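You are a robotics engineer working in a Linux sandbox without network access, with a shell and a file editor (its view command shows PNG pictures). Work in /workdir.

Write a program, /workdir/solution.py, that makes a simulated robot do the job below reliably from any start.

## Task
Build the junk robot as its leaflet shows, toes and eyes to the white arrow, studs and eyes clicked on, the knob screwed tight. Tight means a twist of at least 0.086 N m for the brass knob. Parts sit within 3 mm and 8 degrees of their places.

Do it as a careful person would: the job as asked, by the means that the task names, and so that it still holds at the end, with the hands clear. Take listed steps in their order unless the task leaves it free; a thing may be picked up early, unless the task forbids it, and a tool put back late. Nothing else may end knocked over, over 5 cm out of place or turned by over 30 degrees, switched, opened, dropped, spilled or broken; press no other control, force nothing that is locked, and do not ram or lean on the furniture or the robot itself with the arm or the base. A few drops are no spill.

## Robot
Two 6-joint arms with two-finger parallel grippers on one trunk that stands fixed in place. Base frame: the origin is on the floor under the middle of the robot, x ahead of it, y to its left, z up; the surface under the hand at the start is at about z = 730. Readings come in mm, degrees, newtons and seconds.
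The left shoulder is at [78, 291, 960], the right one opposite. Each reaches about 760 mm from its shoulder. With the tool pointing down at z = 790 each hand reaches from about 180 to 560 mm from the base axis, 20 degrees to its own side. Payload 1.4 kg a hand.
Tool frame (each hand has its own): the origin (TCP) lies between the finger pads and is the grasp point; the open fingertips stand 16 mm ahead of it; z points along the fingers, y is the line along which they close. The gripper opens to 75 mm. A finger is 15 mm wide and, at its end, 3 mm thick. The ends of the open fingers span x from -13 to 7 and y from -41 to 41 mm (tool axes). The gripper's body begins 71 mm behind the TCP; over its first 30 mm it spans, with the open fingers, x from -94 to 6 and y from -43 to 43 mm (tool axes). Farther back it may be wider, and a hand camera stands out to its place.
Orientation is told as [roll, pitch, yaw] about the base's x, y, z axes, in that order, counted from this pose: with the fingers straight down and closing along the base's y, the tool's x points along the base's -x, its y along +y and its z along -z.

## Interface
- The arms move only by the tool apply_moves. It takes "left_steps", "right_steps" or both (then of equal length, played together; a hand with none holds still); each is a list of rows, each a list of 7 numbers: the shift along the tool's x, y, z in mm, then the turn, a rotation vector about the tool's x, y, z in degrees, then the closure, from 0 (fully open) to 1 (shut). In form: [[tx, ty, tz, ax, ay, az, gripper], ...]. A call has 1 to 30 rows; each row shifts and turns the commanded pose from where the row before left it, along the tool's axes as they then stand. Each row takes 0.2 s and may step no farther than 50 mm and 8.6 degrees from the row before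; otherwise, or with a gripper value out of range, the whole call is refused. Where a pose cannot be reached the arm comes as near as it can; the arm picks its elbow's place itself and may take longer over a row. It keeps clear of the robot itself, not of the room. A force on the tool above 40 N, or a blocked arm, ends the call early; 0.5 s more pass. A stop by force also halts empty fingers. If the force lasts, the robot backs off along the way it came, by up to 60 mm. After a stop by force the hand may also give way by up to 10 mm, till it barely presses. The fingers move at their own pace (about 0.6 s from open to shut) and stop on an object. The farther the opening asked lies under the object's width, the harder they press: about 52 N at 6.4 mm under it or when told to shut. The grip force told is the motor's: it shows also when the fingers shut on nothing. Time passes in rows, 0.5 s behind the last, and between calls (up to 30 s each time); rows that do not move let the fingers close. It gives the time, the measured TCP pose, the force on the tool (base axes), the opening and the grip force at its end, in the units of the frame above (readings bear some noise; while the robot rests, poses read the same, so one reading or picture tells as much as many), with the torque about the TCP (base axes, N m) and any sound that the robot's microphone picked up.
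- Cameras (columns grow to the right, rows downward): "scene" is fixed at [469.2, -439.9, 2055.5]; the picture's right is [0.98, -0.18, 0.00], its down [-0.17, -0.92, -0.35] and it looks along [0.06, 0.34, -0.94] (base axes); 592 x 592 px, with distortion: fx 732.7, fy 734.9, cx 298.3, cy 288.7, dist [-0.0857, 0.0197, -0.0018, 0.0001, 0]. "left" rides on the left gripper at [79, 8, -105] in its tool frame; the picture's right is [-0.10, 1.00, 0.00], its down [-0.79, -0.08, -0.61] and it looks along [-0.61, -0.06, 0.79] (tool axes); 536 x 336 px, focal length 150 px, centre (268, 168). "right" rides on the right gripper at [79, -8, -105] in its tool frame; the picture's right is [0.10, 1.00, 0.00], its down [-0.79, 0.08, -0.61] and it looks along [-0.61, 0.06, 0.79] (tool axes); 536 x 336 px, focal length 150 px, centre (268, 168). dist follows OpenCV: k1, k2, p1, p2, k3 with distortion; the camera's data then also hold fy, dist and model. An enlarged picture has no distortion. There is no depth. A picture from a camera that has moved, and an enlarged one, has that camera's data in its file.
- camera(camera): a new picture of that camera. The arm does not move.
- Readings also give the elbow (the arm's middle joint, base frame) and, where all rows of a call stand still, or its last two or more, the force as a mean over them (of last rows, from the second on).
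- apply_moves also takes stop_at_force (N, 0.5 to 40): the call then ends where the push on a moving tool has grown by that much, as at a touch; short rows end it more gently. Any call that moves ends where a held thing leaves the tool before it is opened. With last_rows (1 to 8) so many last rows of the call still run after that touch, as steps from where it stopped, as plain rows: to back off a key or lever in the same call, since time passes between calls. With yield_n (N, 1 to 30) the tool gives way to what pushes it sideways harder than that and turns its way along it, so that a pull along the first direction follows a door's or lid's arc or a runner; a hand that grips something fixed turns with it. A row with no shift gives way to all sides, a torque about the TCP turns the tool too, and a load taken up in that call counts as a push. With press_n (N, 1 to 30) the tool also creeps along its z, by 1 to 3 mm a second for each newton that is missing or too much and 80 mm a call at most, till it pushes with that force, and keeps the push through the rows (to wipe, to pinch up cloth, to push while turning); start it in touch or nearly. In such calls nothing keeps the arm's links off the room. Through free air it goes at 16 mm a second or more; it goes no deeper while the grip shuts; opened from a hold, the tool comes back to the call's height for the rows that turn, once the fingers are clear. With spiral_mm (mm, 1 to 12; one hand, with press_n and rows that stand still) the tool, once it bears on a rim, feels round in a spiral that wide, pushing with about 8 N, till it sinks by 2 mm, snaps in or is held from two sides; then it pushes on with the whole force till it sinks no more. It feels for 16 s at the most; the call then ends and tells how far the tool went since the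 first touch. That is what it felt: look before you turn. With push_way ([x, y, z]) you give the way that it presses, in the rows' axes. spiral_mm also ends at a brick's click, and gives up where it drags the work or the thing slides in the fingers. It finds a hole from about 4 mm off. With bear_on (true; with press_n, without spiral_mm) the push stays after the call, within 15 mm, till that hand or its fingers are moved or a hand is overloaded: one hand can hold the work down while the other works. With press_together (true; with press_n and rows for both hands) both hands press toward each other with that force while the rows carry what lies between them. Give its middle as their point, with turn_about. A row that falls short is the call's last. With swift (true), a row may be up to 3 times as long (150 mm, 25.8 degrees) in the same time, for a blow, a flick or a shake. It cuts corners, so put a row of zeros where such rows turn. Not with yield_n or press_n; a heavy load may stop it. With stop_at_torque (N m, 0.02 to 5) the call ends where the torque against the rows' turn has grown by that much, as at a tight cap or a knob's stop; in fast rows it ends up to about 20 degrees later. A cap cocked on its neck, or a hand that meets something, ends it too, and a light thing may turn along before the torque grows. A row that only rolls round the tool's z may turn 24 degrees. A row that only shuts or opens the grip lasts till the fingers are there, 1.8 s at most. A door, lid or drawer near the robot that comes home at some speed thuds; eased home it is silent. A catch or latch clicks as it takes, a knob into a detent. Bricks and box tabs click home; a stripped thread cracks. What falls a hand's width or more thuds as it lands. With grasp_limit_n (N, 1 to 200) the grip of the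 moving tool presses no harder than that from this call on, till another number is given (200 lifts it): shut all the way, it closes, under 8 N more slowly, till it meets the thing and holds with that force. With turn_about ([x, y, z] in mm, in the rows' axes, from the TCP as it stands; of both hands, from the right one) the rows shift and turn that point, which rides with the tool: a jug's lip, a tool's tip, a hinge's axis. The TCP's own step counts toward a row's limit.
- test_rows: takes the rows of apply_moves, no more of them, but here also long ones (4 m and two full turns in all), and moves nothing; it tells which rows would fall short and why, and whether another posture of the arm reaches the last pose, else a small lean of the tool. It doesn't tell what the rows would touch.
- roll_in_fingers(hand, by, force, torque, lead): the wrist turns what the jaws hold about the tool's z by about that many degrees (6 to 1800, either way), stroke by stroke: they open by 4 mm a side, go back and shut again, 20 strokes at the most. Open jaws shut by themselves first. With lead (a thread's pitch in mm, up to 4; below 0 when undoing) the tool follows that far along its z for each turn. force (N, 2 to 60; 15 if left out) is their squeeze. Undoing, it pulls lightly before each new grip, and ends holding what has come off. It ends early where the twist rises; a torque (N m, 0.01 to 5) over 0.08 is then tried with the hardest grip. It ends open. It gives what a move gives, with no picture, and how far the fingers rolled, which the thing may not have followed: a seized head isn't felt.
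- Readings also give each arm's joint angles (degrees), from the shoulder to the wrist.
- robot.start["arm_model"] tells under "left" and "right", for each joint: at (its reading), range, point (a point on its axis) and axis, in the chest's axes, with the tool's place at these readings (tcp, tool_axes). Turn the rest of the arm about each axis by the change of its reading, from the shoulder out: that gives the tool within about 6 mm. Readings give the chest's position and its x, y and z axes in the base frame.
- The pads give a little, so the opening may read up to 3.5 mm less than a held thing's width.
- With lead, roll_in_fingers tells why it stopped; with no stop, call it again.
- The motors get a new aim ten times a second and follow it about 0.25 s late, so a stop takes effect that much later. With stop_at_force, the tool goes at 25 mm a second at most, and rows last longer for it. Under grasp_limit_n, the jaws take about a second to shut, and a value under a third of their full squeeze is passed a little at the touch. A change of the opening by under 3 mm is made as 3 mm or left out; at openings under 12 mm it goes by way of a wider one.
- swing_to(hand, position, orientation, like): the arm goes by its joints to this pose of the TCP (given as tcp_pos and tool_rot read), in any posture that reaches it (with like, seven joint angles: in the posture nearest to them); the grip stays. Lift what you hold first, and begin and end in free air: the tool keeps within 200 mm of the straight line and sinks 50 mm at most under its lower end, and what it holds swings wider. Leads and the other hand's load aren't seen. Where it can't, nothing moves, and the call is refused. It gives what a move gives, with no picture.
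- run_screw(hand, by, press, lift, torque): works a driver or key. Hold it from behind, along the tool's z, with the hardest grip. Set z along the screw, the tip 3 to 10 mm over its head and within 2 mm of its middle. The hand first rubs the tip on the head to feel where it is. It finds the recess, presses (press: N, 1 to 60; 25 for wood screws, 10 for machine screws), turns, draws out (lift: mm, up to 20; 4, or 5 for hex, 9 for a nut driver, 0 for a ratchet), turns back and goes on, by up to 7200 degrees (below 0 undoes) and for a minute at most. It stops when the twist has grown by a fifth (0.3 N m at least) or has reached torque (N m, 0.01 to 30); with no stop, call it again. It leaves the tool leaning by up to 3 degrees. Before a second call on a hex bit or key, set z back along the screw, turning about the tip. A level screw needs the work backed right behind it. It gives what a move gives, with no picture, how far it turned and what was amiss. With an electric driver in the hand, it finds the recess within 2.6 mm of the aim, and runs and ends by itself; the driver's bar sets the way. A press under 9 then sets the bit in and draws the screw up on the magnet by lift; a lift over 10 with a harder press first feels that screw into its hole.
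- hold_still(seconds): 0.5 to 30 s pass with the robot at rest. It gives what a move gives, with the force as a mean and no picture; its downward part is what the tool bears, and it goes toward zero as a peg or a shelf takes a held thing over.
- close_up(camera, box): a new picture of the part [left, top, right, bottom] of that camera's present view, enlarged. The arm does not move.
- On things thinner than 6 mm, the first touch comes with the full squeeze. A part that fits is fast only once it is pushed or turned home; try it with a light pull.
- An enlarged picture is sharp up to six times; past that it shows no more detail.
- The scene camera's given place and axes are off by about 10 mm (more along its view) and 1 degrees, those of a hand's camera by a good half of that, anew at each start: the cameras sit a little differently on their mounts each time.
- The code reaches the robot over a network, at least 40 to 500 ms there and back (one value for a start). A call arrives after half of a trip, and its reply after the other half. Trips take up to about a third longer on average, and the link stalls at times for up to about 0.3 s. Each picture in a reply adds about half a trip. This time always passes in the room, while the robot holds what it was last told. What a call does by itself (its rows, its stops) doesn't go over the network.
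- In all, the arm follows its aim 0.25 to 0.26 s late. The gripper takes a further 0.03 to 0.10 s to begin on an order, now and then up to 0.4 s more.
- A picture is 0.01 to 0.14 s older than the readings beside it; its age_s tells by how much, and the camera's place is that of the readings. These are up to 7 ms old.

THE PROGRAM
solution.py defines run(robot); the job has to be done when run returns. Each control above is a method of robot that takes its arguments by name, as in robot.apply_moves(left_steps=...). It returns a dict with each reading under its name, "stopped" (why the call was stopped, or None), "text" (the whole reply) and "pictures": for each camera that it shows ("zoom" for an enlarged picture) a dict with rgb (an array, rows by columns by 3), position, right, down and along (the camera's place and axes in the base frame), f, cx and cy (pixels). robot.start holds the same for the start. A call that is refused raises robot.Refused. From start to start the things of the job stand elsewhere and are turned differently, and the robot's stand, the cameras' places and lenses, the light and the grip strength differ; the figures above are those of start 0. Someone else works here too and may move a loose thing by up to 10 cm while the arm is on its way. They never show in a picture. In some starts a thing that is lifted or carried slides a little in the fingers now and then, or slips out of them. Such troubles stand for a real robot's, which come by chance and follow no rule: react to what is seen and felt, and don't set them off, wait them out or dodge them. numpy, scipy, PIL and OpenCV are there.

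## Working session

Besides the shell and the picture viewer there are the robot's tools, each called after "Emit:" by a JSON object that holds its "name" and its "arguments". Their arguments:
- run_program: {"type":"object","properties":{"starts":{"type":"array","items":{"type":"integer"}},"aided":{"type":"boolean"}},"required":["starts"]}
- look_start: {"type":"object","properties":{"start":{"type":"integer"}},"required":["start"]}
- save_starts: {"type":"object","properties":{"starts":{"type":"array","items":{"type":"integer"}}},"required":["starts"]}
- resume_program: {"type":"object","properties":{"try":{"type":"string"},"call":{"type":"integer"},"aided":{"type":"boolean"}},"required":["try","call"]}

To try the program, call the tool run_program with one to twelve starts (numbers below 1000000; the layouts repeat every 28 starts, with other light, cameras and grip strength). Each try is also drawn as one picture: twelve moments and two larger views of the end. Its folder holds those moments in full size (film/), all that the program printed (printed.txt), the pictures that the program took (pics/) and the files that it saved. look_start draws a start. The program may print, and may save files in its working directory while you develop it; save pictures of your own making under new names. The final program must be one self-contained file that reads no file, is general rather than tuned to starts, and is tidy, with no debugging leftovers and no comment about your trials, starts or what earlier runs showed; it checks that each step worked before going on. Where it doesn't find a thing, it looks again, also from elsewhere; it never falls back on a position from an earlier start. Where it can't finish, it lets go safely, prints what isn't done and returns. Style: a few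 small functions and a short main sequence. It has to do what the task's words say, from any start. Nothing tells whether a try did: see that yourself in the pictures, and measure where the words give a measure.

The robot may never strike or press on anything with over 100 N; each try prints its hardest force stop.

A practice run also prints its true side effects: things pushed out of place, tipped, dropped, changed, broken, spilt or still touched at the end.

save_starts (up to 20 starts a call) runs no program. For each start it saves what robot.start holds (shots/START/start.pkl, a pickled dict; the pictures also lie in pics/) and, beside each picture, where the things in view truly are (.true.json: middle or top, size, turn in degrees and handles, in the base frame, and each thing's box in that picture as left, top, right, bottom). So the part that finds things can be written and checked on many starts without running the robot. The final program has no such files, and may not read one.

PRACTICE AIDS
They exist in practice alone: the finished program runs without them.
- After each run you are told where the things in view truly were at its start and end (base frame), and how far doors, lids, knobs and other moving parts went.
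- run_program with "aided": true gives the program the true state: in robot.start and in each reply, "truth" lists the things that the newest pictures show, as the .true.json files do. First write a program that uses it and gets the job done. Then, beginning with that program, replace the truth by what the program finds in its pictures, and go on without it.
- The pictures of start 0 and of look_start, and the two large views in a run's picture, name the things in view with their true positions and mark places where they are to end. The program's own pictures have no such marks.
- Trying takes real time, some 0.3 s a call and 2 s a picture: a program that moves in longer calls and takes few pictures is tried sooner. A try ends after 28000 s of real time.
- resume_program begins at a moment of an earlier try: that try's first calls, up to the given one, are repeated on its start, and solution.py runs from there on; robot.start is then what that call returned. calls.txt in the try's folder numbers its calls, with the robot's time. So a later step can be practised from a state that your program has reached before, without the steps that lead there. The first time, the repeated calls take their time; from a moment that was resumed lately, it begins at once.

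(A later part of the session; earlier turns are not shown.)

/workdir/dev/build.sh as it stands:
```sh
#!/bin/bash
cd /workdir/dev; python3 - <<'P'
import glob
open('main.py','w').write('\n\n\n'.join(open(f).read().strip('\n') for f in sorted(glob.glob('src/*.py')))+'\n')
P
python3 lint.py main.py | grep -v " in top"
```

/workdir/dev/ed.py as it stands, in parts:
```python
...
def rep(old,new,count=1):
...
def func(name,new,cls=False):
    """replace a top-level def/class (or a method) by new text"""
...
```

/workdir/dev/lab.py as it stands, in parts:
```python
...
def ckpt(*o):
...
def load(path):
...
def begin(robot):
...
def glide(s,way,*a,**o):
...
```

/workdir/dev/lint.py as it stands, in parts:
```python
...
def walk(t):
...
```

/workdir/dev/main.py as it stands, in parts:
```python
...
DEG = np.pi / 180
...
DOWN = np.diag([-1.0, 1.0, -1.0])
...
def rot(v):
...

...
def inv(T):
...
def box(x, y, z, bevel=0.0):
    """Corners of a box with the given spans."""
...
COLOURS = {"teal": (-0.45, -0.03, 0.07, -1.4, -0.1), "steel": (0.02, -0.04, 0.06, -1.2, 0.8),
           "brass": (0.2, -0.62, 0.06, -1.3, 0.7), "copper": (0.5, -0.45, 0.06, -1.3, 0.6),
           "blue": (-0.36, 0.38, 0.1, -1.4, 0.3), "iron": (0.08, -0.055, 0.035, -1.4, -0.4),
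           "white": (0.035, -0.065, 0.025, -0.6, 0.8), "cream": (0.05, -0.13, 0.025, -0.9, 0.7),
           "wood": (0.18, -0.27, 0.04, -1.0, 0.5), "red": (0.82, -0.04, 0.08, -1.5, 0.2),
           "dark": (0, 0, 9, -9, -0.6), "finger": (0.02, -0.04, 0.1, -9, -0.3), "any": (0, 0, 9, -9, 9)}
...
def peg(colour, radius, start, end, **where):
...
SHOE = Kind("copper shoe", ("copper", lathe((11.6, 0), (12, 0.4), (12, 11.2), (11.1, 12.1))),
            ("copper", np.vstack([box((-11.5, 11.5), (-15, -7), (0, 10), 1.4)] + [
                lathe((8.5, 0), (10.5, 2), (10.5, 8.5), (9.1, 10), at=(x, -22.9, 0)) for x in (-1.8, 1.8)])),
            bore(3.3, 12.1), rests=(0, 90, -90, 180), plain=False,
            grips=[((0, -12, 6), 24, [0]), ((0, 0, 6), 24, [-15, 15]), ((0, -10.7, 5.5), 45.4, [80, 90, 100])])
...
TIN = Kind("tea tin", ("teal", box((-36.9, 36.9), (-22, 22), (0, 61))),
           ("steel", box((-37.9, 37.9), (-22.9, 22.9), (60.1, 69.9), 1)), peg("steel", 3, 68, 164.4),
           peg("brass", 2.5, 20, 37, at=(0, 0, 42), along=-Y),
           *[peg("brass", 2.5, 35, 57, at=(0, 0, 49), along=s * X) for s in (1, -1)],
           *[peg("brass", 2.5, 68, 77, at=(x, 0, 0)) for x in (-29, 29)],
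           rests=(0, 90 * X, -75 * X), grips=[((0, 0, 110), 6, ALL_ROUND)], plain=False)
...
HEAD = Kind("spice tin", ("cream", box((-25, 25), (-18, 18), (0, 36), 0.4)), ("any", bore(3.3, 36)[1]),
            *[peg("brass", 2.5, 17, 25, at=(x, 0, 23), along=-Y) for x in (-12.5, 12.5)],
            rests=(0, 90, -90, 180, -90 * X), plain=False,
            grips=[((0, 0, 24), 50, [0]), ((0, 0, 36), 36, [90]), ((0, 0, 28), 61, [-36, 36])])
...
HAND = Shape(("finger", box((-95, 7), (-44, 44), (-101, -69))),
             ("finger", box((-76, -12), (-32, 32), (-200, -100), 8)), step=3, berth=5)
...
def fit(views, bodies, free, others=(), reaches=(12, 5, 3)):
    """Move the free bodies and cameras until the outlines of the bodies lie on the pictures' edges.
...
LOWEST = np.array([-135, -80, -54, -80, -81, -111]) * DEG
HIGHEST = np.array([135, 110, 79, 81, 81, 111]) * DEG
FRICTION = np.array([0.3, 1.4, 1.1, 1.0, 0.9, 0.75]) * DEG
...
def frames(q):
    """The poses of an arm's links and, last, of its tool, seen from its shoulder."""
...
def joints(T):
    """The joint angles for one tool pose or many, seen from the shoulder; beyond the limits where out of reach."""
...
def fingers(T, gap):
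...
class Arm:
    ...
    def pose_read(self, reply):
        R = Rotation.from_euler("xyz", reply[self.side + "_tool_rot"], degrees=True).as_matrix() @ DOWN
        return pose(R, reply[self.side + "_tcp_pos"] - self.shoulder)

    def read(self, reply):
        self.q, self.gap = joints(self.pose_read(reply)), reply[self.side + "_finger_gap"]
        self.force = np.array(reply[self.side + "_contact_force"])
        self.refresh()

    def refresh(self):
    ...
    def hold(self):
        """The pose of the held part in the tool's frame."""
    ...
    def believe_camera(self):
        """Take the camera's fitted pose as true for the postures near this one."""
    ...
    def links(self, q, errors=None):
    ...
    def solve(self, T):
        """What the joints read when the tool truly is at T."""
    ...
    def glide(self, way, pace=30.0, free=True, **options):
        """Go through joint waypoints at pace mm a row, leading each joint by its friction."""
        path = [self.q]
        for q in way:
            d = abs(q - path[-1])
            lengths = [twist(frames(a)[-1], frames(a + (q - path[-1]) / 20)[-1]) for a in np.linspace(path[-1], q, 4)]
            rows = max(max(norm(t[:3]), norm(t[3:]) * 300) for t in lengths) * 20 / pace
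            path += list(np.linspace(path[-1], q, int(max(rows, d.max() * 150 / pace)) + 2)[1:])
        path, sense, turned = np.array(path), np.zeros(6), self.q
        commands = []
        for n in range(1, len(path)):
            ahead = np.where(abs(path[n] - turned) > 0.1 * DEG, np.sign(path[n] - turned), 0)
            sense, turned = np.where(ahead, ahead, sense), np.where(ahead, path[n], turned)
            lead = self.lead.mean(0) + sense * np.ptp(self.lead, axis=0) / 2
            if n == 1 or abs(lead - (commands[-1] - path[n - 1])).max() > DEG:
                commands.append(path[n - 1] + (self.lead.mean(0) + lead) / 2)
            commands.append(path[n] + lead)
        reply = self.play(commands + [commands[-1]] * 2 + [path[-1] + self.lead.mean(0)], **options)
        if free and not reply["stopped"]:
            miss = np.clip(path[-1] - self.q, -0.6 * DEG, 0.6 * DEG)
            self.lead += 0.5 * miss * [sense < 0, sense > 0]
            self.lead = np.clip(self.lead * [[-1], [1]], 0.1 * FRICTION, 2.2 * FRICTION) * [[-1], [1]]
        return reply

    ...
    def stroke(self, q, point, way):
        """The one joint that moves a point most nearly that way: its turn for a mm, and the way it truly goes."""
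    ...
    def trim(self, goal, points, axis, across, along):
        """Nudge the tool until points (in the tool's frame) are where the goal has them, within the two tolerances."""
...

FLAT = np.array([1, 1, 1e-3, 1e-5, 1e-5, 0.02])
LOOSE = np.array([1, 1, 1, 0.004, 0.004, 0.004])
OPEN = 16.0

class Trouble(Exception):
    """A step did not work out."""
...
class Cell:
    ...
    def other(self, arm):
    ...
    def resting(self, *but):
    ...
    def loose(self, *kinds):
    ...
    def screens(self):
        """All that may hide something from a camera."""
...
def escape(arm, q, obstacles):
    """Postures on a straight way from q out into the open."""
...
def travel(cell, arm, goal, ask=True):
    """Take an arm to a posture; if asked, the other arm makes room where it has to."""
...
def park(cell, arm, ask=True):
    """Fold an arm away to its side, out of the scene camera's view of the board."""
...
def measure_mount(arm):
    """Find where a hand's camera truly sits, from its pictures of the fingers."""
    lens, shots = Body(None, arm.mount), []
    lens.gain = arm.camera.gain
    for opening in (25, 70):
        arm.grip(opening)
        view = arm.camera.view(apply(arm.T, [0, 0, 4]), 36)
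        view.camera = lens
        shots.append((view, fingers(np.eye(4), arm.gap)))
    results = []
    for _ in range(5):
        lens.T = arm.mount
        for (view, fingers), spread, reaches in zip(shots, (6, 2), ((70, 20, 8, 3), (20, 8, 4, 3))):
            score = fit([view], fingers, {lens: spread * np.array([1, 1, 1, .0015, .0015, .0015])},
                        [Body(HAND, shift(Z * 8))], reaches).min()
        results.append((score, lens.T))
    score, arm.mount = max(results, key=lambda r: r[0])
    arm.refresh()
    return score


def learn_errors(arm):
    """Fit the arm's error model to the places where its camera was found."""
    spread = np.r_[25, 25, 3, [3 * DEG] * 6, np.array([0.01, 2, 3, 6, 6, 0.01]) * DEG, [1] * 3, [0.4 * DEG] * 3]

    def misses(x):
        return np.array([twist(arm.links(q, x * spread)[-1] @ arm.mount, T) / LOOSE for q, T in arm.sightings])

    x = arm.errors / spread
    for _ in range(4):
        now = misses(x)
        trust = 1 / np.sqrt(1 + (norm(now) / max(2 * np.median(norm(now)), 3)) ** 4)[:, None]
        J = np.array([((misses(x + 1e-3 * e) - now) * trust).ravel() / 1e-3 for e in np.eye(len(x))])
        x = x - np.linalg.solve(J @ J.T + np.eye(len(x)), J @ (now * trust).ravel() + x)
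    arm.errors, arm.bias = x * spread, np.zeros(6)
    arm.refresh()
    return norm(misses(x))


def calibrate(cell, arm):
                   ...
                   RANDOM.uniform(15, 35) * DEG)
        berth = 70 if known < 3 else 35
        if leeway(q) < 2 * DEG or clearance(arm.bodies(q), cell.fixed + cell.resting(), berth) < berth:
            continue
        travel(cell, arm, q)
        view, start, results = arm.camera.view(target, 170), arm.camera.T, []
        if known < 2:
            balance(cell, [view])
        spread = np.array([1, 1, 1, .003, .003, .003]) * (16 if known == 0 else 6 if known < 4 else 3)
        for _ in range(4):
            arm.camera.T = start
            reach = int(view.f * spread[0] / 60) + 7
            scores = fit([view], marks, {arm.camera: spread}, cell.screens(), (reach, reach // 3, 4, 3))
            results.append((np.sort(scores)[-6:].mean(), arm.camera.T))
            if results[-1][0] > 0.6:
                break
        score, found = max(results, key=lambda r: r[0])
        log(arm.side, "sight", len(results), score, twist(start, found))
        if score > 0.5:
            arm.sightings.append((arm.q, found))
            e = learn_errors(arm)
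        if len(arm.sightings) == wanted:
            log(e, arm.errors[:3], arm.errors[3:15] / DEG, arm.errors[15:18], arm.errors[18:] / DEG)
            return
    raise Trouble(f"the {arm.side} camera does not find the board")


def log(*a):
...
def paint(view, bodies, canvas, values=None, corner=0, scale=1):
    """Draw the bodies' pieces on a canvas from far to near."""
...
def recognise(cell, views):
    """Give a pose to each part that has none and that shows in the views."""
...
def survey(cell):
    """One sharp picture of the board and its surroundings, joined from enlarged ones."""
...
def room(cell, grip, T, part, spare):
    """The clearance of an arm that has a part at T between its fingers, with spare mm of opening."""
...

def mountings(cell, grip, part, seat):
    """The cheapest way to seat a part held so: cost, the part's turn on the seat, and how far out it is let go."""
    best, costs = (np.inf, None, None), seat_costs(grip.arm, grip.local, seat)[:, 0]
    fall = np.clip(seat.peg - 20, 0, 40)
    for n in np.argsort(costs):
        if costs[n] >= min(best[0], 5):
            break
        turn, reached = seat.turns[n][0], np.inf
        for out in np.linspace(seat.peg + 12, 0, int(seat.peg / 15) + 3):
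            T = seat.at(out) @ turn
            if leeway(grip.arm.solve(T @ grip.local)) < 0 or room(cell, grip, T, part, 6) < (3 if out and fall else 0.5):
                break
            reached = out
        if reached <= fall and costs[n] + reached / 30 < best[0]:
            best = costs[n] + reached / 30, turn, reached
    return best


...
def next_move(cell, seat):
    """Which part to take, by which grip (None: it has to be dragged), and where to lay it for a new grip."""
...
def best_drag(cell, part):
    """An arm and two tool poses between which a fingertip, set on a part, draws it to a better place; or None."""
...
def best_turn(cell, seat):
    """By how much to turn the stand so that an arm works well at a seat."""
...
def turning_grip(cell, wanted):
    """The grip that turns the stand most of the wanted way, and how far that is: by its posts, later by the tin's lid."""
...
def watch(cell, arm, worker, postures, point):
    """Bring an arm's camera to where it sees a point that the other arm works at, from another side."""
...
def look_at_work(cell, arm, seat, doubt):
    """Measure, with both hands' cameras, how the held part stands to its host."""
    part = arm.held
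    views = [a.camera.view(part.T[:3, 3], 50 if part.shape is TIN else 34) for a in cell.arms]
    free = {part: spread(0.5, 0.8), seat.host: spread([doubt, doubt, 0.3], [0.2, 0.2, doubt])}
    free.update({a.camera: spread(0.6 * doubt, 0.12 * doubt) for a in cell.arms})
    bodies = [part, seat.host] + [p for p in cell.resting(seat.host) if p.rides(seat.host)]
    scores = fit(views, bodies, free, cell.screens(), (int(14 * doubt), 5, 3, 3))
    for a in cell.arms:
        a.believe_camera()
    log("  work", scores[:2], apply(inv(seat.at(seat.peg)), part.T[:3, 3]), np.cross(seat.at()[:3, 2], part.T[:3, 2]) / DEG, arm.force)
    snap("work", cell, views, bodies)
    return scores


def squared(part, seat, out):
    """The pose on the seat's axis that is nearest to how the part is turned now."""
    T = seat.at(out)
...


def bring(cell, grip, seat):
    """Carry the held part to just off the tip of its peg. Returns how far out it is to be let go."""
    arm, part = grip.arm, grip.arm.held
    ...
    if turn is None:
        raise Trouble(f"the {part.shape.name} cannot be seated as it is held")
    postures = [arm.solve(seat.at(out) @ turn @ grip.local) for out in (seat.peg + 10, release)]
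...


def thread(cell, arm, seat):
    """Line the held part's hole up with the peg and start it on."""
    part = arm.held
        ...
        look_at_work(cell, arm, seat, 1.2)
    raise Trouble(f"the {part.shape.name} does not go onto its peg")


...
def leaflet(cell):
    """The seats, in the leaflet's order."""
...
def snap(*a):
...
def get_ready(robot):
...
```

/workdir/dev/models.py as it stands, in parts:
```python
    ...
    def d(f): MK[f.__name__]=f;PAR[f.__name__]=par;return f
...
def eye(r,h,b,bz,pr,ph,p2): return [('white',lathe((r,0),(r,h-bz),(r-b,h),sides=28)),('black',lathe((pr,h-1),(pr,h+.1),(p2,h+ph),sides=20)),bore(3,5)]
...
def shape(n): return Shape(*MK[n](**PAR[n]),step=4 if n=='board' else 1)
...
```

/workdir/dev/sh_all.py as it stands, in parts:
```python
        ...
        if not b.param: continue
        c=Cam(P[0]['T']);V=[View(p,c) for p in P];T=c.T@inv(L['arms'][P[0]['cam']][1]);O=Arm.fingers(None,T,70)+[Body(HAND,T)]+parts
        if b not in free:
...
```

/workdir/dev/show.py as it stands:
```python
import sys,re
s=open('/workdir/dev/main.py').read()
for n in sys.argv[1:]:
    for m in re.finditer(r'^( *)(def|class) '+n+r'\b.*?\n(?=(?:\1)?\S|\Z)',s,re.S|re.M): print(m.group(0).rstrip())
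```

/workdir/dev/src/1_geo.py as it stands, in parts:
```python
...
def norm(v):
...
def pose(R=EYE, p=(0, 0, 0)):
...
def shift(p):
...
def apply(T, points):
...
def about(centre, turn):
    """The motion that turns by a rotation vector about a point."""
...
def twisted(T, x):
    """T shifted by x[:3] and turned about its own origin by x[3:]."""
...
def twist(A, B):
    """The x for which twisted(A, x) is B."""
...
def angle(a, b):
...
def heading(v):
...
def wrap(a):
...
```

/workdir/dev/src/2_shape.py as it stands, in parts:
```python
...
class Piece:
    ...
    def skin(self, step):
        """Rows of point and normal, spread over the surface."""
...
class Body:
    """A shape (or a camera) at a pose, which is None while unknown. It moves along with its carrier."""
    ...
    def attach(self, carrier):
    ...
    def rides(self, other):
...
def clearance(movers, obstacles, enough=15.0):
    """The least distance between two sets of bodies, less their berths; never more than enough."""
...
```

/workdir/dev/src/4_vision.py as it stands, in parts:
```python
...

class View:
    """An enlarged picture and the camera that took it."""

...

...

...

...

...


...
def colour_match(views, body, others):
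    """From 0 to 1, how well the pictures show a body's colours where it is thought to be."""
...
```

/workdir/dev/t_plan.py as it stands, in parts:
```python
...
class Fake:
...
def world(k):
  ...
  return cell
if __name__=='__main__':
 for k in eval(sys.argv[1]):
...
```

```bash
cd /workdir/dev; python3 show.py leaflet snap get_ready > src/9d_job.py; cat > src/9b_skill.py <<'E'
# ---------------------------------------------------------------- handling parts

def spread(shift_mm, turn_deg):
    return np.r_[np.broadcast_to(shift_mm, 3), np.broadcast_to(turn_deg, 3) * DEG]


def flat(shift_mm, turn_deg):
    return spread([shift_mm, shift_mm, 0.001], [0.001, 0.001, turn_deg])


def locate_hand(cell, arm, point):
    """Correct an arm's pose on the board and the things that its camera sees around a point."""
    view = arm.camera.view(point, 130)
    scores = fit([view], [cell.board] + cell.resting(), {arm.camera: spread(1.2, 0.3)}, cell.screens(), (8, 4, 3))
    arm.believe_camera()
    snap("hand", cell, [view], [cell.board] + cell.resting())
    return view


def measure(cell, arm, part, doubt):
    """Correct a loose part's pose on a hand's picture of it."""
    before, view = part.T, arm.camera.view(part.centre, part.shape.radius + 10)
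    turn = doubt * min(50 / part.shape.radius, 2)
    free = {part: flat(doubt, turn) if abs(part.T[2, 2]) > 0.9999 else spread(doubt, turn), arm.camera: spread(0.5, 0.15)}
    bodies = [part] + [p for p in cell.resting(part) if p.rides(part)]
    score = fit([view], bodies, free, cell.screens(), (int(doubt * min(14, 500 / part.shape.radius)) + 4, 6, 3))[0]
    arm.believe_camera()
    log("  sees", score, colour_match([view], part, cell.screens()), twist(before, part.T) / spread(1, 1))
    snap("see", cell, [view], bodies)
    return score


def pick(cell, grip, part):
    """Close the fingers on a part."""
    arm = grip.arm
    spare = next((s for s in (24, 18) if room(cell, grip, part.T, None, s + 4) > 1), 12)
    arm.opening = arm.gap = min(grip.width + spare, 75)
    travel(cell, arm, arm.solve(shift(Z * 25) @ part.T @ grip.local))
    locate_hand(cell, arm, part.centre)
    for height, doubt in ((7, 2.0), (0, 0.7)):
        measure(cell, arm, part, doubt)
        arm.go(shift(Z * height) @ part.T @ grip.local, 10, free=height > 0)
    arm.trim(part.T @ grip.local, [Z * 12], Z, 1.2, 0.9)
    arm.grip(0, grasp_limit_n=25)
    log("  gap", arm.gap, grip.width, arm.force)
    if abs(arm.gap - grip.width) > 4.5:
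        raise Trouble(f"the {part.shape.name} is not between the fingers")
    arm.held = part
    part.attach(arm.camera)
    part.T = shift(-arm.T[:3, 1] * (arm.hold @ grip.local)[1, 3]) @ part.T


def check_hold(cell, arm):
    """Measure how the part sits in the fingers."""
    part, before = arm.held, arm.hold
    view = arm.camera.view(part.centre, part.shape.radius + 8)
    score = fit([view], [part], {part: spread(1.5, min(3, 120 / part.shape.radius))}, cell.screens(), (24, 8, 4, 3))[0]
    log("  hold", score, twist(before, arm.hold) / spread(1, 1))
    snap("hold", cell, [view], [part])


def lift(cell, grip, part):
    log("take", part.shape.name, grip.arm.side, "lean", angle(grip.local[:3, 2], -Z) / DEG * np.sign(-grip.local[2, 0]), part.centre)
    pick(cell, grip, part)
    grip.arm.go(shift(Z * 25) @ grip.arm.T, 12)
    check_hold(cell, grip.arm)
    grip.local = inv(grip.arm.hold)


def let_go(cell, arm, carrier=None):
    """Open the fingers as far as there is room."""
    part, gap = arm.held, arm.gap
    part.attach(carrier)
    arm.held = None
    arm.grip(next((gap + s for s in (18, 12) if clearance(fingers(arm.T, gap + s + 3), cell.resting(part)) > 0), gap + 8))


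def withdraw(cell, arm):
    """Draw a hand back into the open."""
    way = escape(arm, arm.q, cell.fixed + cell.resting() + cell.other(arm).bodies())[1:]
    if way:
        arm.glide(way, 10)


def lay_down(cell, arm, T):
    part = arm.held
    travel(cell, arm, arm.solve(shift(Z * 18) @ T @ inv(arm.hold)))
    locate_hand(cell, arm, part.centre)
    check_hold(cell, arm)
    arm.go(shift(-Z) @ T @ inv(arm.hold), 7, free=False)
    log("  laid", twist(T, part.T) / spread(1, 1), arm.force)
    let_go(cell, arm)
    part.T, part.regrips = shift((part.centre - apply(T, part.shape.centre)) * [1, 1, 0]) @ T, part.regrips + 1
    withdraw(cell, arm)
    measure(cell, arm, part, 2.0)


def drag(cell, part, arm, start, end):
    """Draw a part along under a fingertip, then look where it has got to."""
    log("drag", part.shape.name, arm.side, start[:3, 3], end[:3, 3], arm.solve(start) / DEG)
    arm.opening = arm.gap = 1.0
    travel(cell, arm, arm.solve(shift(Z * 22) @ start))
    locate_hand(cell, arm, part.centre)
    before = part.T
    measure(cell, arm, part, 2.0)
    moved = shift(apply(part.T @ inv(before), start[:3, 3]) - start[:3, 3])
    arm.go(shift(Z * 7) @ moved @ start, 8)
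    arm.trim(shift(Z * 7) @ moved @ start, [Z * 16], Z, 1.5, 6)
    arm.go(shift(Z * -14) @ moved @ start, 8, free=False)
    log("  down", twist(moved @ start, arm.T)[:3], arm.force)
    snap("drag", cell, [arm.camera.view(part.centre, 80)], [part])
    arm.glide([arm.solve(shift(step - Z * 14) @ moved @ start) for step in np.linspace(0, twist(start, end)[:3], 6)], 8, False)
    log("  drawn", twist(moved @ end, arm.T)[:3], arm.force)
    snap("drag", cell, [arm.camera.view(part.centre, 80)], [part])
    arm.go(shift(Z * 45) @ arm.T, 12)
    part.T = None
    look_round(cell)


def look_round(cell):
    for arm in cell.arms:
        park(cell, arm)
    recognise(cell, [survey(cell)])


def turn_stand(cell, turn):
    """Slide the stand round on the spot."""
    stand, goal = cell.stand, heading(cell.stand.T[:, 0]) + turn
    for _ in range(6):
        wanted = wrap(goal - heading(stand.T[:, 0]))
        if abs(wanted) < 7 * DEG:
            return
        grip, turn = turning_grip(cell, wanted)
        log("turn stand", grip.arm.side, turn / DEG, wanted / DEG)
        pick(cell, grip, stand)
        arm, start, tool = grip.arm, stand.T, grip.arm.T
        arm.glide([arm.solve(about(start[:3, 3], Z * t) @ tool) for t in np.linspace(0, turn, 9)[1:]], 12, False)
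        let_go(cell, arm)
        stand.T = pose(rot(Z * heading(stand.T[:, 0])), [*stand.T[:2, 3], start[2, 3]])
        measure(cell, arm, stand, 2.5)
        withdraw(cell, arm)
    raise Trouble("the stand does not turn")
E
cat > src/9c_seat.py <<'E'
# ---------------------------------------------------------------- putting parts on

def look_at_work(cell, arm, seat, doubt):
    """Measure, with both hands' cameras, how the held part stands to its host."""
    part = arm.held
    views = [a.camera.view(part.T[:3, 3], 55 if part.shape is TIN else 34) for a in cell.arms]
    free = {part: spread(0.5, 0.4 if part.shape is TIN else 0.8), seat.host: spread([0.3, 0.3, 0.2], [0.4, 0.4, doubt])}
    free.update({cell.stand: flat(0.5 * doubt, 0.5 * doubt)} | {a.camera: spread(0.7 * doubt, 0.12 * doubt) for a in cell.arms})
    bodies = [part, seat.host] + [p for p in cell.resting(seat.host) if p.rides(cell.stand)]
    scores = fit(views, bodies, free, cell.screens(), (int(14 * doubt), 5, 3, 3))
    for a in cell.arms:
        a.believe_camera()
    log("  work", scores[:2], apply(inv(seat.at(seat.peg)), part.T[:3, 3]), np.cross(seat.at()[:3, 2], part.T[:3, 2]) / DEG, arm.force)
    snap("work", cell, views, bodies)
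    return apply(inv(seat.at(seat.peg)), part.T[:3, 3])


def squared(part, seat, out):
    """The pose on the seat's axis that is nearest to how the part is turned now."""
    T = seat.at(out)
    return T @ pose(rot(Z * heading((inv(T) @ part.T)[:, 0]))) if part.shape.swing else T


def bring(cell, grip, seat):
    """Carry the held part to just off the tip of its peg. Returns how far out it is to be let go."""
    arm, part = grip.arm, grip.arm.held
    cost, turn, release = mountings(cell, grip, part, seat)
    log("  mounting", cost, release)
    if turn is None:
        raise Trouble(f"the {part.shape.name} cannot be seated as it is held")
    postures = [arm.solve(seat.at(out) @ turn @ grip.local) for out in (seat.peg + 12, release)]
    if turn[2, 2] < 0:
        part.T = part.T @ about(part.shape.centre, Y * np.pi)
    tip = seat.at(seat.peg)[:3, 3]
    watch(cell, cell.other(arm), arm, postures, tip)
    travel(cell, arm, postures[0])
    check_hold(cell, arm)
    for a in cell.arms:
        locate_hand(cell, a, tip)
    look_at_work(cell, arm, seat, 1.2)
    return release


def thread(cell, arm, seat):
    """Line the held part's hole up with the peg and start it on."""
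    part = arm.held
    holes = [-19 * X, 19 * X] if part.shape is TIN else [0 * X]
    for attempt in range(4):
        arm.go(squared(part, seat, seat.peg + 6) @ inv(arm.hold), 8)
        for n in range(5):
            look_at_work(cell, arm, seat, 0.5)
            before, (stroke, way) = arm.q, arm.stroke(arm.q, arm.hold[:3, 3], -seat.at()[:3, 2])
            goal = shift(-2.5 * way) @ squared(part, seat, seat.peg - 0.5) @ inv(arm.hold)
            arm.trim(goal, apply(arm.hold, holes), way, 0.35 + 0.2 * (n > 0), 1.4 + 0.3 * (n > 0))
            if arm.q is before:
                break
        arm.glide([arm.q + stroke * ((seat.at(seat.peg - 4) @ inv(arm.hold) - arm.T) @ arm.hold[:, 3])[:3].dot(way)], 5, False)
        at = look_at_work(cell, arm, seat, 1.0)
        if at[2] < -1.5 and norm(at[:2]) < 1.2:
            return
        arm.go(shift(-way * 10) @ arm.T, 8, free=False)
        look_at_work(cell, arm, seat, 1.2)
    raise Trouble(f"the {part.shape.name} does not go onto its peg")


def slide(cell, arm, seat, out):
    """Move the held part along its peg until it is no farther out than that."""
    for beyond in (0, 4, 8):
        arm.go(squared(arm.held, seat, out - 1.5 - beyond) @ inv(arm.hold), 6, free=False)
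        if look_at_work(cell, arm, seat, 1.5)[2] + seat.peg < out:
            break


def put_on(cell, grip, seat):
    arm, part = grip.arm, grip.arm.held
    release = bring(cell, grip, seat)
    thread(cell, arm, seat)
    slide(cell, arm, seat, release + (1 if seat.level else 4))
    let_go(cell, arm, seat.host)
    withdraw(cell, arm)
    part.T, seat.part = squared(part, seat, 0) if part.shape.plain else seat.at(), part


def fetch(cell, seat):
    """Get a part for a seat into a hand, so held that it can be put on."""
    for _ in range(8):
        part, grip, place = next_move(cell, seat)
        if grip is None:
            drag(cell, part, *best_drag(cell, part))
            continue
        lift(cell, grip, part)
        if place is None:
            return grip
        lay_down(cell, grip.arm, place)
    raise Trouble(f"no way to take the {seat.kind.name}")


def mount(cell, seat):
    if seat.level or seat.kind in (SHOE, HEAD):
        turn_stand(cell, best_turn(cell, seat))
    put_on(cell, fetch(cell, seat), seat)
E
python3 - <<'E'
from ed import *
func('line','''
    def go(self, T, pace, free=True, **options):
        """Take the tool to a pose by the straight way."""
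        x = twist(self.T, T)
        count = int(max(norm(x[:3]), norm(x[3:]) * 150) / 15) + 1
        return self.glide([self.solve(twisted(self.T, x * (n + 1) / count)) for n in range(count)], pace, free, **options)
''',cls=True)
rep('''        path = [self.q]
        for q in way:''','''        path = [self.q]
        for q in np.clip(way, LOWEST - 3 * DEG, HIGHEST + 3 * DEG):''')
E
./build.sh; grep -n "range" ../start0/*.json 2>/dev/null | head -3; python3 -c "
import pickle;s=pickle.load(open('../shots/0/start.pkl','rb'));print([j['range'] for j in s['arm_model']['left']['joints']])"; cat > ../solution.py <<'E'
import sys; sys.path.insert(0,'/workdir/dev')
from lab import *
def run(robot):
    cell=get_ready(begin(robot));seats=leaflet(cell);ckpt(cell,seats)
    w=wrap(heading(cell.arms[1].shoulder-cell.stand.centre)-heading(-cell.stand.T[:,1]));turn_stand(cell,w*(abs(w)>.3))
    for s in seats[:7]:
        mount(cell,s);ckpt(cell,seats)
E
```

```text
Traceback (most recent call last):
  File "<string>", line 2, in <module>
    import pickle;s=pickle.load(open('../shots/0/start.pkl','rb'));print([j['range'] for j in s['arm_model']['left']['joints']])
                                                                                              ~~~~~~~~~~~~~~~~~~~~~~^^^^^^^^^^
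KeyError: 'joints'
```

```bash
cd /workdir/dev; python3 -c "
import pickle;s=pickle.load(open('../shots/0/start.pkl','rb'));print(str(s['arm_model']['left'])[:900])"; grep -n -i "lim\|LO\b\|HI\b" k2.py | head
```

```text
{'at': [28.28, 11.5, 0.0, 85.4, 82.9, 89.12, 27.8], 'range': [[-148.0, 173.0], [-88.0, 118.0], [0.0, 0.0], [2.0, 175.0], [-88.0, 88.0], [2.0, 178.0], [-118.0, 118.0]], 'point': [[60.0, 300.0, -40.9], [77.6, 290.5, 0.0], [77.6, 290.5, 0.0], [124.0, 265.6, 258.7], [344.5, 146.9, 288.8], [379.5, 128.1, 214.9], [344.6, 146.3, 179.5]], 'axis': [[0.0, 0.0, -1.0], [0.4738, 0.8806, 0.0], [0.0, 0.0, 0.0], [0.4738, 0.8806, 0.0], [0.4738, 0.8806, 0.0], [0.8806, -0.4738, 0.0034], [0.0043, 0.0151, 0.9999]], 'slides': [False, False, False, False, False, False, False], 'tcp': [300.0, 144.7, 48.7], 'tool_axes': [[-1.0, 0.0084, 0.0041], [0.0084, 0.9999, -0.0152], [-0.0043, -0.0151, -0.9999]]}
26:LO=np.radians([-140,-85,-58,-84,-84,-114]);HI=np.radians([140,115,82,84,84,114])
27:def ok(a): return a is not None and (a>LO).all() and (a<HI).all()
```

Emit:
{"name": "run_program", "arguments": {"starts": [0,1,4], "aided": true}}

```text
start 0: the program crashed; ended at 3 s after 3 calls; force stops 0; side effects: none; picture: runs/016_start0/film.png
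truly, at the start (base frame, mm): iron stand middle [527.0, 32.0, 791.0], turned -45.0 degrees; copper shoe middle [354.0, 74.0, 748.0], turned 114.0 degrees; red cotton reel middle [620.0, -73.0, 758.0], turned -46.0 degrees; china bead middle [343.0, -118.0, 737.0], turned -143.0 degrees; copper shoe middle [319.0, -8.0, 748.0], turned -26.0 degrees; red cotton reel middle [400.0, -66.0, 758.0], turned 38.0 degrees; china bead middle [450.0, -124.0, 749.0], turned -87.0 degrees; tea tin middle [414.0, 258.0, 824.0], turned 136.0 degrees; spring arm middle [553.0, -69.0, 748.0], turned 131.0 degrees; spring arm middle [739.0, -52.0, 748.0], turned -161.0 degrees; red cog middle [395.0, 45.0, 748.0], turned 138.0 degrees; collar cog middle [426.0, 122.0, 748.0], turned -45.0 degrees; spice tin middle [660.0, 7.0, 760.0], turned -45.0 degrees; bell dome middle [370.0, 175.0, 753.0], turned -45.0 degrees; blue bead middle [482.0, 124.0, 749.0], turned -31.0 degrees; shoulder stud middle [269.0, 78.0, 748.0], turned -45.0 degrees
truly, at the end (base frame, mm): iron stand middle [527.0, 32.0, 791.0], turned -45.0 degrees; copper shoe middle [354.0, 74.0, 748.0], turned 114.0 degrees; red cotton reel middle [620.0, -73.0, 758.0], turned -46.0 degrees; china bead middle [343.0, -118.0, 737.0], turned -143.0 degrees; copper shoe middle [319.0, -8.0, 748.0], turned -26.0 degrees; red cotton reel middle [400.0, -66.0, 758.0], turned 38.0 degrees; china bead middle [450.0, -124.0, 749.0], turned -87.0 degrees; tea tin middle [414.0, 258.0, 824.0], turned 136.0 degrees; spring arm middle [553.0, -69.0, 748.0], turned 131.0 degrees; spring arm middle [739.0, -52.0, 748.0], turned -161.0 degrees; red cog middle [395.0, 45.0, 748.0], turned 138.0 degrees; collar cog middle [426.0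, 122.0, 748.0], turned -45.0 degrees; spice tin middle [660.0, 7.0, 760.0], turned -45.0 degrees; bell dome middle [370.0, 175.0, 753.0], turned -45.0 degrees; blue bead middle [482.0, 124.0, 749.0], turned -31.0 degrees; shoulder stud middle [269.0, 78.0, 748.0], turned -45.0 degrees
Traceback (most recent call last):
  File "solution.py", line 4, in run
    cell=get_ready(begin(robot));seats=leaflet(cell);ckpt(cell,seats)
  File "/workdir/dev/main.py", line 1675, in get_ready
    measure_mount(arm)
    ~~~~~~~~~~~~~^^^^^
  File "/workdir/dev/main.py", line 867, in measure_mount
    shots.append((view, fingers(np.eye(4), arm.gap)))
                        ^^^^^^^
UnboundLocalError: cannot access local variable 'fingers' where it is not associated with a value

start 1: the program crashed; ended at 4 s after 3 calls; force stops 0; side effects: none; picture: runs/016_start1/film.png
truly, at the start (base frame, mm): iron stand middle [456.0, 103.0, 791.0], turned -45.0 degrees; copper shoe middle [550.0, 166.0, 748.0], turned 138.0 degrees; red cotton reel middle [238.0, 90.0, 758.0], turned 51.0 degrees; china bead middle [478.0, -51.0, 749.0], turned 33.0 degrees; copper shoe middle [327.0, -57.0, 747.0], turned 157.0 degrees; red cotton reel middle [495.0, 208.0, 758.0], turned -95.0 degrees; china bead middle [342.0, 83.0, 749.0], turned 34.0 degrees; tea tin middle [357.0, 313.0, 824.0], turned 129.0 degrees; spring arm middle [633.0, 27.0, 748.0], turned -45.0 degrees; spring arm middle [668.0, -8.0, 748.0], turned -45.0 degrees; red cog middle [262.0, 189.0, 748.0], turned 113.0 degrees; collar cog middle [411.0, 209.0, 748.0], turned 57.0 degrees; spice tin middle [589.0, 77.0, 760.0], turned -45.0 degrees; bell dome middle [299.0, 245.0, 753.0], turned -45.0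 degrees; blue bead middle [255.0, 7.0, 740.0], turned 158.0 degrees; shoulder stud middle [384.0, 32.0, 748.0], turned 15.0 degrees
truly, at the end (base frame, mm): iron stand middle [456.0, 103.0, 791.0], turned -45.0 degrees; copper shoe middle [550.0, 166.0, 748.0], turned 138.0 degrees; red cotton reel middle [238.0, 90.0, 758.0], turned 51.0 degrees; china bead middle [478.0, -51.0, 749.0], turned 33.0 degrees; copper shoe middle [327.0, -57.0, 747.0], turned 157.0 degrees; red cotton reel middle [495.0, 208.0, 758.0], turned -95.0 degrees; china bead middle [342.0, 83.0, 749.0], turned 34.0 degrees; tea tin middle [357.0, 313.0, 824.0], turned 129.0 degrees; spring arm middle [633.0, 27.0, 748.0], turned -45.0 degrees; spring arm middle [668.0, -8.0, 748.0], turned -45.0 degrees; red cog middle [262.0, 189.0, 748.0], turned 113.0 degrees; collar cog middle [411.0, 209.0, 748.0], turned 57.0 degrees; spice tin middle [589.0, 77.0, 760.0], turned -45.0 degrees; bell dome middle [299.0, 245.0, 753.0], turned -45.0 degrees; blue bead middle [255.0, 7.0, 740.0], turned 158.0 degrees; shoulder stud middle [384.0, 32.0, 748.0], turned 15.0 degrees
Traceback (most recent call last):
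  File "solution.py", line 4, in run
    cell=get_ready(begin(robot));seats=leaflet(cell);ckpt(cell,seats)
  File "/workdir/dev/main.py", line 1675, in get_ready
    measure_mount(arm)
    ~~~~~~~~~~~~~^^^^^
  File "/workdir/dev/main.py", line 867, in measure_mount
    shots.append((view, fingers(np.eye(4), arm.gap)))
                        ^^^^^^^
UnboundLocalError: cannot access local variable 'fingers' where it is not associated with a value

start 4: the program crashed; ended at 3 s after 3 calls; force stops 0; side effects: none; picture: runs/016_start4/film.png
truly, at the start (base frame, mm): iron stand middle [437.0, 185.0, 791.0], turned -132.0 degrees; copper shoe middle [416.0, -75.0, 747.0], turned 129.0 degrees; red cotton reel middle [262.0, 177.0, 758.0], turned -144.0 degrees; china bead middle [355.0, 119.0, 749.0], turned 2.0 degrees; copper shoe middle [437.0, -5.0, 748.0], turned 80.0 degrees; red cotton reel middle [294.0, 75.0, 758.0], turned -126.0 degrees; china bead middle [578.0, 39.0, 749.0], turned -60.0 degrees; tea tin middle [382.0, 351.0, 824.0], turned -45.0 degrees; spring arm middle [649.0, 3.0, 744.0], turned -82.0 degrees; spring arm middle [525.0, 94.0, 748.0], turned -130.0 degrees; red cog middle [459.0, 66.0, 748.0], turned -134.0 degrees; collar cog middle [356.0, 264.0, 748.0], turned -45.0 degrees; spice tin middle [589.0, 148.0, 760.0], turned -45.0 degrees; bell dome middle [299.0, 316.0, 753.0], turned -45.0 degrees; blue bead middle [268.0, 243.0, 749.0], turned -134.0 degrees; shoulder stud middle [198.0, 219.0, 748.0], turned -45.0 degrees
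truly, at the end (base frame, mm): iron stand middle [437.0, 185.0, 791.0], turned -132.0 degrees; copper shoe middle [416.0, -75.0, 747.0], turned 129.0 degrees; red cotton reel middle [262.0, 177.0, 758.0], turned -144.0 degrees; china bead middle [355.0, 119.0, 749.0], turned 2.0 degrees; copper shoe middle [437.0, -5.0, 748.0], turned 80.0 degrees; red cotton reel middle [294.0, 75.0, 758.0], turned -126.0 degrees; china bead middle [578.0, 39.0, 749.0], turned -60.0 degrees; tea tin middle [382.0, 351.0, 824.0], turned -45.0 degrees; spring arm middle [649.0, 3.0, 744.0], turned -82.0 degrees; spring arm middle [525.0, 94.0, 748.0], turned -130.0 degrees; red cog middle [459.0, 66.0, 748.0], turned -134.0 degrees; collar cog middle [356.0, 264.0, 748.0], turned -45.0 degrees; spice tin middle [589.0, 148.0, 760.0], turned -45.0 degrees; bell dome middle [299.0, 316.0, 753.0], turned -45.0 degrees; blue bead middle [268.0, 243.0, 749.0], turned -134.0 degrees; shoulder stud middle [198.0, 219.0, 748.0], turned -45.0 degrees
Traceback (most recent call last):
  File "solution.py", line 4, in run
    cell=get_ready(begin(robot));seats=leaflet(cell);ckpt(cell,seats)
  File "/workdir/dev/main.py", line 1675, in get_ready
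    measure_mount(arm)
    ~~~~~~~~~~~~~^^^^^
  File "/workdir/dev/main.py", line 867, in measure_mount
    shots.append((view, fingers(np.eye(4), arm.gap)))
                        ^^^^^^^
UnboundLocalError: cannot access local variable 'fingers' where it is not associated with a value
```

```bash
cd /workdir/dev; python3 - <<'E'
from ed import *
rep("for (view, fingers), spread, reaches in zip(","for (view, pair), doubt, reaches in zip(")
rep("""fit([view], fingers, {lens: spread * np.array([1, 1, 1, .0015, .0015, .0015])},
                        [Body(HAND""","fit([view], pair, {lens: doubt * spread(1, 0.09)}, [Body(HAND")
func('spread','');func('flat','')
rep('class View:','''def spread(shift_mm, turn_deg):
    return np.r_[np.broadcast_to(shift_mm, 3), np.broadcast_to(turn_deg, 3) * DEG]


def flat(shift_mm, turn_deg):
    return spread([shift_mm, shift_mm, 0.001], [0.001, 0.001, turn_deg])


class View:''')
rep('''FLAT = np.array([1, 1, 1e-3, 1e-5, 1e-5, 0.02])
LOOSE = np.array([1, 1, 1, 0.004, 0.004, 0.004])
''','')
func('learn_errors','''
def learn_errors(arm):
    """Fit the arm's error model to the places where its camera was found."""
    scale = np.r_[25, 25, 3, [3 * DEG] * 6, np.array([0.01, 2, 3, 6, 6, 0.01]) * DEG, spread(1, 0.4)]

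    def misses(x):
        return np.array([twist(arm.links(q, x * scale)[-1] @ arm.mount, T) / spread(1, 0.23) for q, T in arm.sightings])

    x = arm.errors / scale
    for _ in range(4):
        now = misses(x)
        trust = 1 / np.sqrt(1 + (norm(now) / max(2 * np.median(norm(now)), 3)) ** 4)[:, None]
        J = np.array([((misses(x + 1e-3 * e) - now) * trust).ravel() / 1e-3 for e in np.eye(len(x))])
        x = x - np.linalg.solve(J @ J.T + np.eye(len(x)), J @ (now * trust).ravel() + x)
    arm.errors, arm.bias = x * scale, np.zeros(6)
    arm.refresh()
''')
rep("spread = np.array([1, 1, 1, .003, .003, .003]) * (16 if known == 0 else 6 if known < 4 else 3)","doubt = 16 if known == 0 else 6 if known < 4 else 3")
rep("view.f * spread[0] / 60","view.f * doubt / 60");rep("{arm.camera: spread}, cell.screens()","{arm.camera: doubt * spread(1, 0.17)}, cell.screens()")
rep("e = learn_errors(arm)","learn_errors(arm)");rep("log(e, arm.errors[:3]","log(arm.errors[:3]")
E
cat >> lint.py <<'E'

import ast as _a,sys as _s
_t=_a.parse(open(_s.argv[1]).read());_G={n.name for n in _t.body if isinstance(n,(_a.FunctionDef,_a.ClassDef))}
for _f in _a.walk(_t):
    if isinstance(_f,_a.FunctionDef):
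        _L={n.id for n in _a.walk(_f) if isinstance(n,_a.Name) and isinstance(n.ctx,_a.Store)}|{a.arg for a in _f.args.args}
        if _L&_G: print('SHADOW',_f.name,_L&_G)
E
echo 'FLAT=flat(1,1.15);LOOSE=spread(1,.23)' >> dv.py; sed -i 's/Arm.fingers(None,/fingers(/' sh_all.py; ./build.sh
cat > smoke.py <<'E'
"""kinematic fake robot that shows the believed world: catches python errors"""
from t_plan import *
import lab
RGB={n:tuple(float(x) for x in np.clip(np.exp(np.array([c[0],0,c[1]])-(c[0]+c[1])/3+np.clip((c[3]+c[4])/2,-1.5,1))*140-12,0,255)) for n,c in COLOURS.items()}
class Sim:
    Refused=KeyError
    def __init__(s,k):
        s.cell=world(k);s.start=Fake(k).start;s.q={a.side:a.q for a in s.cell.arms};s.c=dict(s.q);s.gap=dict(left=75,right=75);s.last={}
    def reply(s,**k):
        r=dict(stopped=None,text='',clock=0,**k)
        for a in s.cell.arms:
            T=frames(s.q[a.side])[-1];r.update({a.side+'_tcp_pos':T[:3,3]+a.shoulder,a.side+'_tool_rot':Rotation.from_matrix(T[:3,:3]@DOWN).as_euler('xyz',degrees=True),a.side+'_finger_gap':s.gap[a.side],a.side+'_contact_force':[0,0,0],a.side+'_moment':[0,0,0],a.side+'_grasp_force':0})
        return r
    def swing_to(s,hand,**k): s.c[hand]=s.q[hand];return s.reply()
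    def hold_still(s,**k): return s.reply()
    def apply_moves(s,**k):
        for a in s.cell.arms:
            for r in k.get(a.side+'_steps',[]):
                r=np.array(r);assert norm(r[:3])<50 and norm(r[3:6])<8.6 and 0<=r[6]<=1,r
                c=s.c[a.side]=joints(frames(s.c[a.side])[-1]@pose(rot(r[3:6]*DEG),r[:3]));s.q[a.side]=np.clip(s.q[a.side],c-FRICTION,c+FRICTION);g=75*(1-r[6])
                if g<s.gap[a.side] and not a.held:
                    P=np.vstack([apply(inv(a.tool(s.q[a.side]))@p.T,p.shape.skin[:,:3]) for p in s.cell.resting()]);P=P[(abs(P[:,1])<s.gap[a.side]/2)&(P[:,2]<16)&(P[:,2]>-20)&(abs(P[:,0])<7)]
                    g=max(g,np.ptp(P[:,1]) if len(P) else 0)
                if not a.held or g>s.gap[a.side]: s.gap[a.side]=g
        return s.reply()
    def close_up(s,camera,box):
        cam={'scene':s.cell.scene,'left':s.cell.arms[0].camera,'right':s.cell.arms[1].camera}[camera];z=cam.size[0]/(box[2]-box[0]);d=cam.data
        p=dict(rgb=np.full((*cam.size[::-1],3),(80,110,90),np.uint8),f=d['f']*z,cx=(d['cx']-box[0])*z,cy=(d['cy']-box[1])*z);v=View(p,cam)
        s.last.update({q:q.T for q in s.cell.parts if q.T is not None})
        paint(v,[s.cell.board],p['rgb'],RGB);paint(v,[b for b in s.cell.screens() if b is not s.cell.board]+[Body(q.shape,shift([-30,-20,0])@s.last[q]) for q in s.cell.parts if q.T is None],p['rgb'],RGB|{'any':(170,110,70)})
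        return s.reply(pictures={'zoom':p})
def fake(k):
    s=Sim(k);os.makedirs('/workdir/tmp/smoke',exist_ok=True);os.chdir('/workdir/tmp/smoke');bot=begin(s);main.snap=lambda*a:0;lab._rec=lambda x:0;main.log=lab._log
    for o in [s.cell.scene,*s.cell.arms,*[a.camera for a in s.cell.arms]]: o.robot=bot
    for a in s.cell.arms: park(s.cell,a)
    return s.cell
if __name__=='__main__':
    cell=fake(int(sys.argv[1]));seats=leaflet(cell);a,b=map(int,sys.argv[2:4])
    for s in seats[:a]: s.part=p=cell.loose(s.kind)[0];p.T=s.at();p.attach(s.host)
    for s in seats[a:b]: mount(cell,s)
    print('smoke ok')
E
time (python3 smoke.py 0 0 7 > ../tmp/o1 2>&1 & python3 smoke.py 0 9 12 > ../tmp/o2 2>&1; wait); tail -n 8 ../tmp/o1 ../tmp/o2
```

```text
SHADOW edges_near {'paint'}
SHADOW catalogue {'lift'}
SHADOW __init__ {'peg'}
==> ../tmp/o1 <==
    reply = getattr(self.robot, control)(**arguments)
  File "/workdir/dev/lab.py", line 10, in f
    s.n+=1;r=getattr(s._r,name)(**k);s.clock=r.get('clock',s.clock);s.last=r
             ~~~~~~~~~~~~~~~~~~^^^^^
  File "/workdir/dev/smoke.py", line 19, in apply_moves
    r=np.array(r);assert norm(r[:3])<50 and norm(r[3:6])<8.6 and 0<=r[6]<=1,r
                         ^^^^^^^^^^^^^^^^^^^^^^^^^^^^^^^^^^^^^^^^^^^^^^^^^^
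AssertionError: [ 42.19  -3.15 -82.13  -0.09   1.28 -16.95   1.  ]

==> ../tmp/o2 <==
#211   work [0.69 0.61] [-1.54  1.57 12.29] [-0.72 -0.27  0.42] [0 0 0]
#214   work [0.67 0.59] [-0.09 -0.01  5.8 ] [-0.4  -0.15  0.19] [0 0 0]
#223   trim 9 [ 0.51 -1.14  0.01]
#225   work [0.67 0.57] [0.26 0.01 0.57] [-0.86 -0.32  0.94] [0 0 0]
#225   trim 0 [ 0.63 -1.25 -0.  ]
#228   work [0.67 0.62] [-0.55  0.07 -4.08] [-1.19 -0.45  1.61] [0 0 0]
#231   work [0.66 0.74] [ -0.04   0.15 -20.58] [-0.28 -0.1   0.23] [0 0 0]
smoke ok
real	0m25.871s
user	0m38.768s
sys	0m0.634s
```

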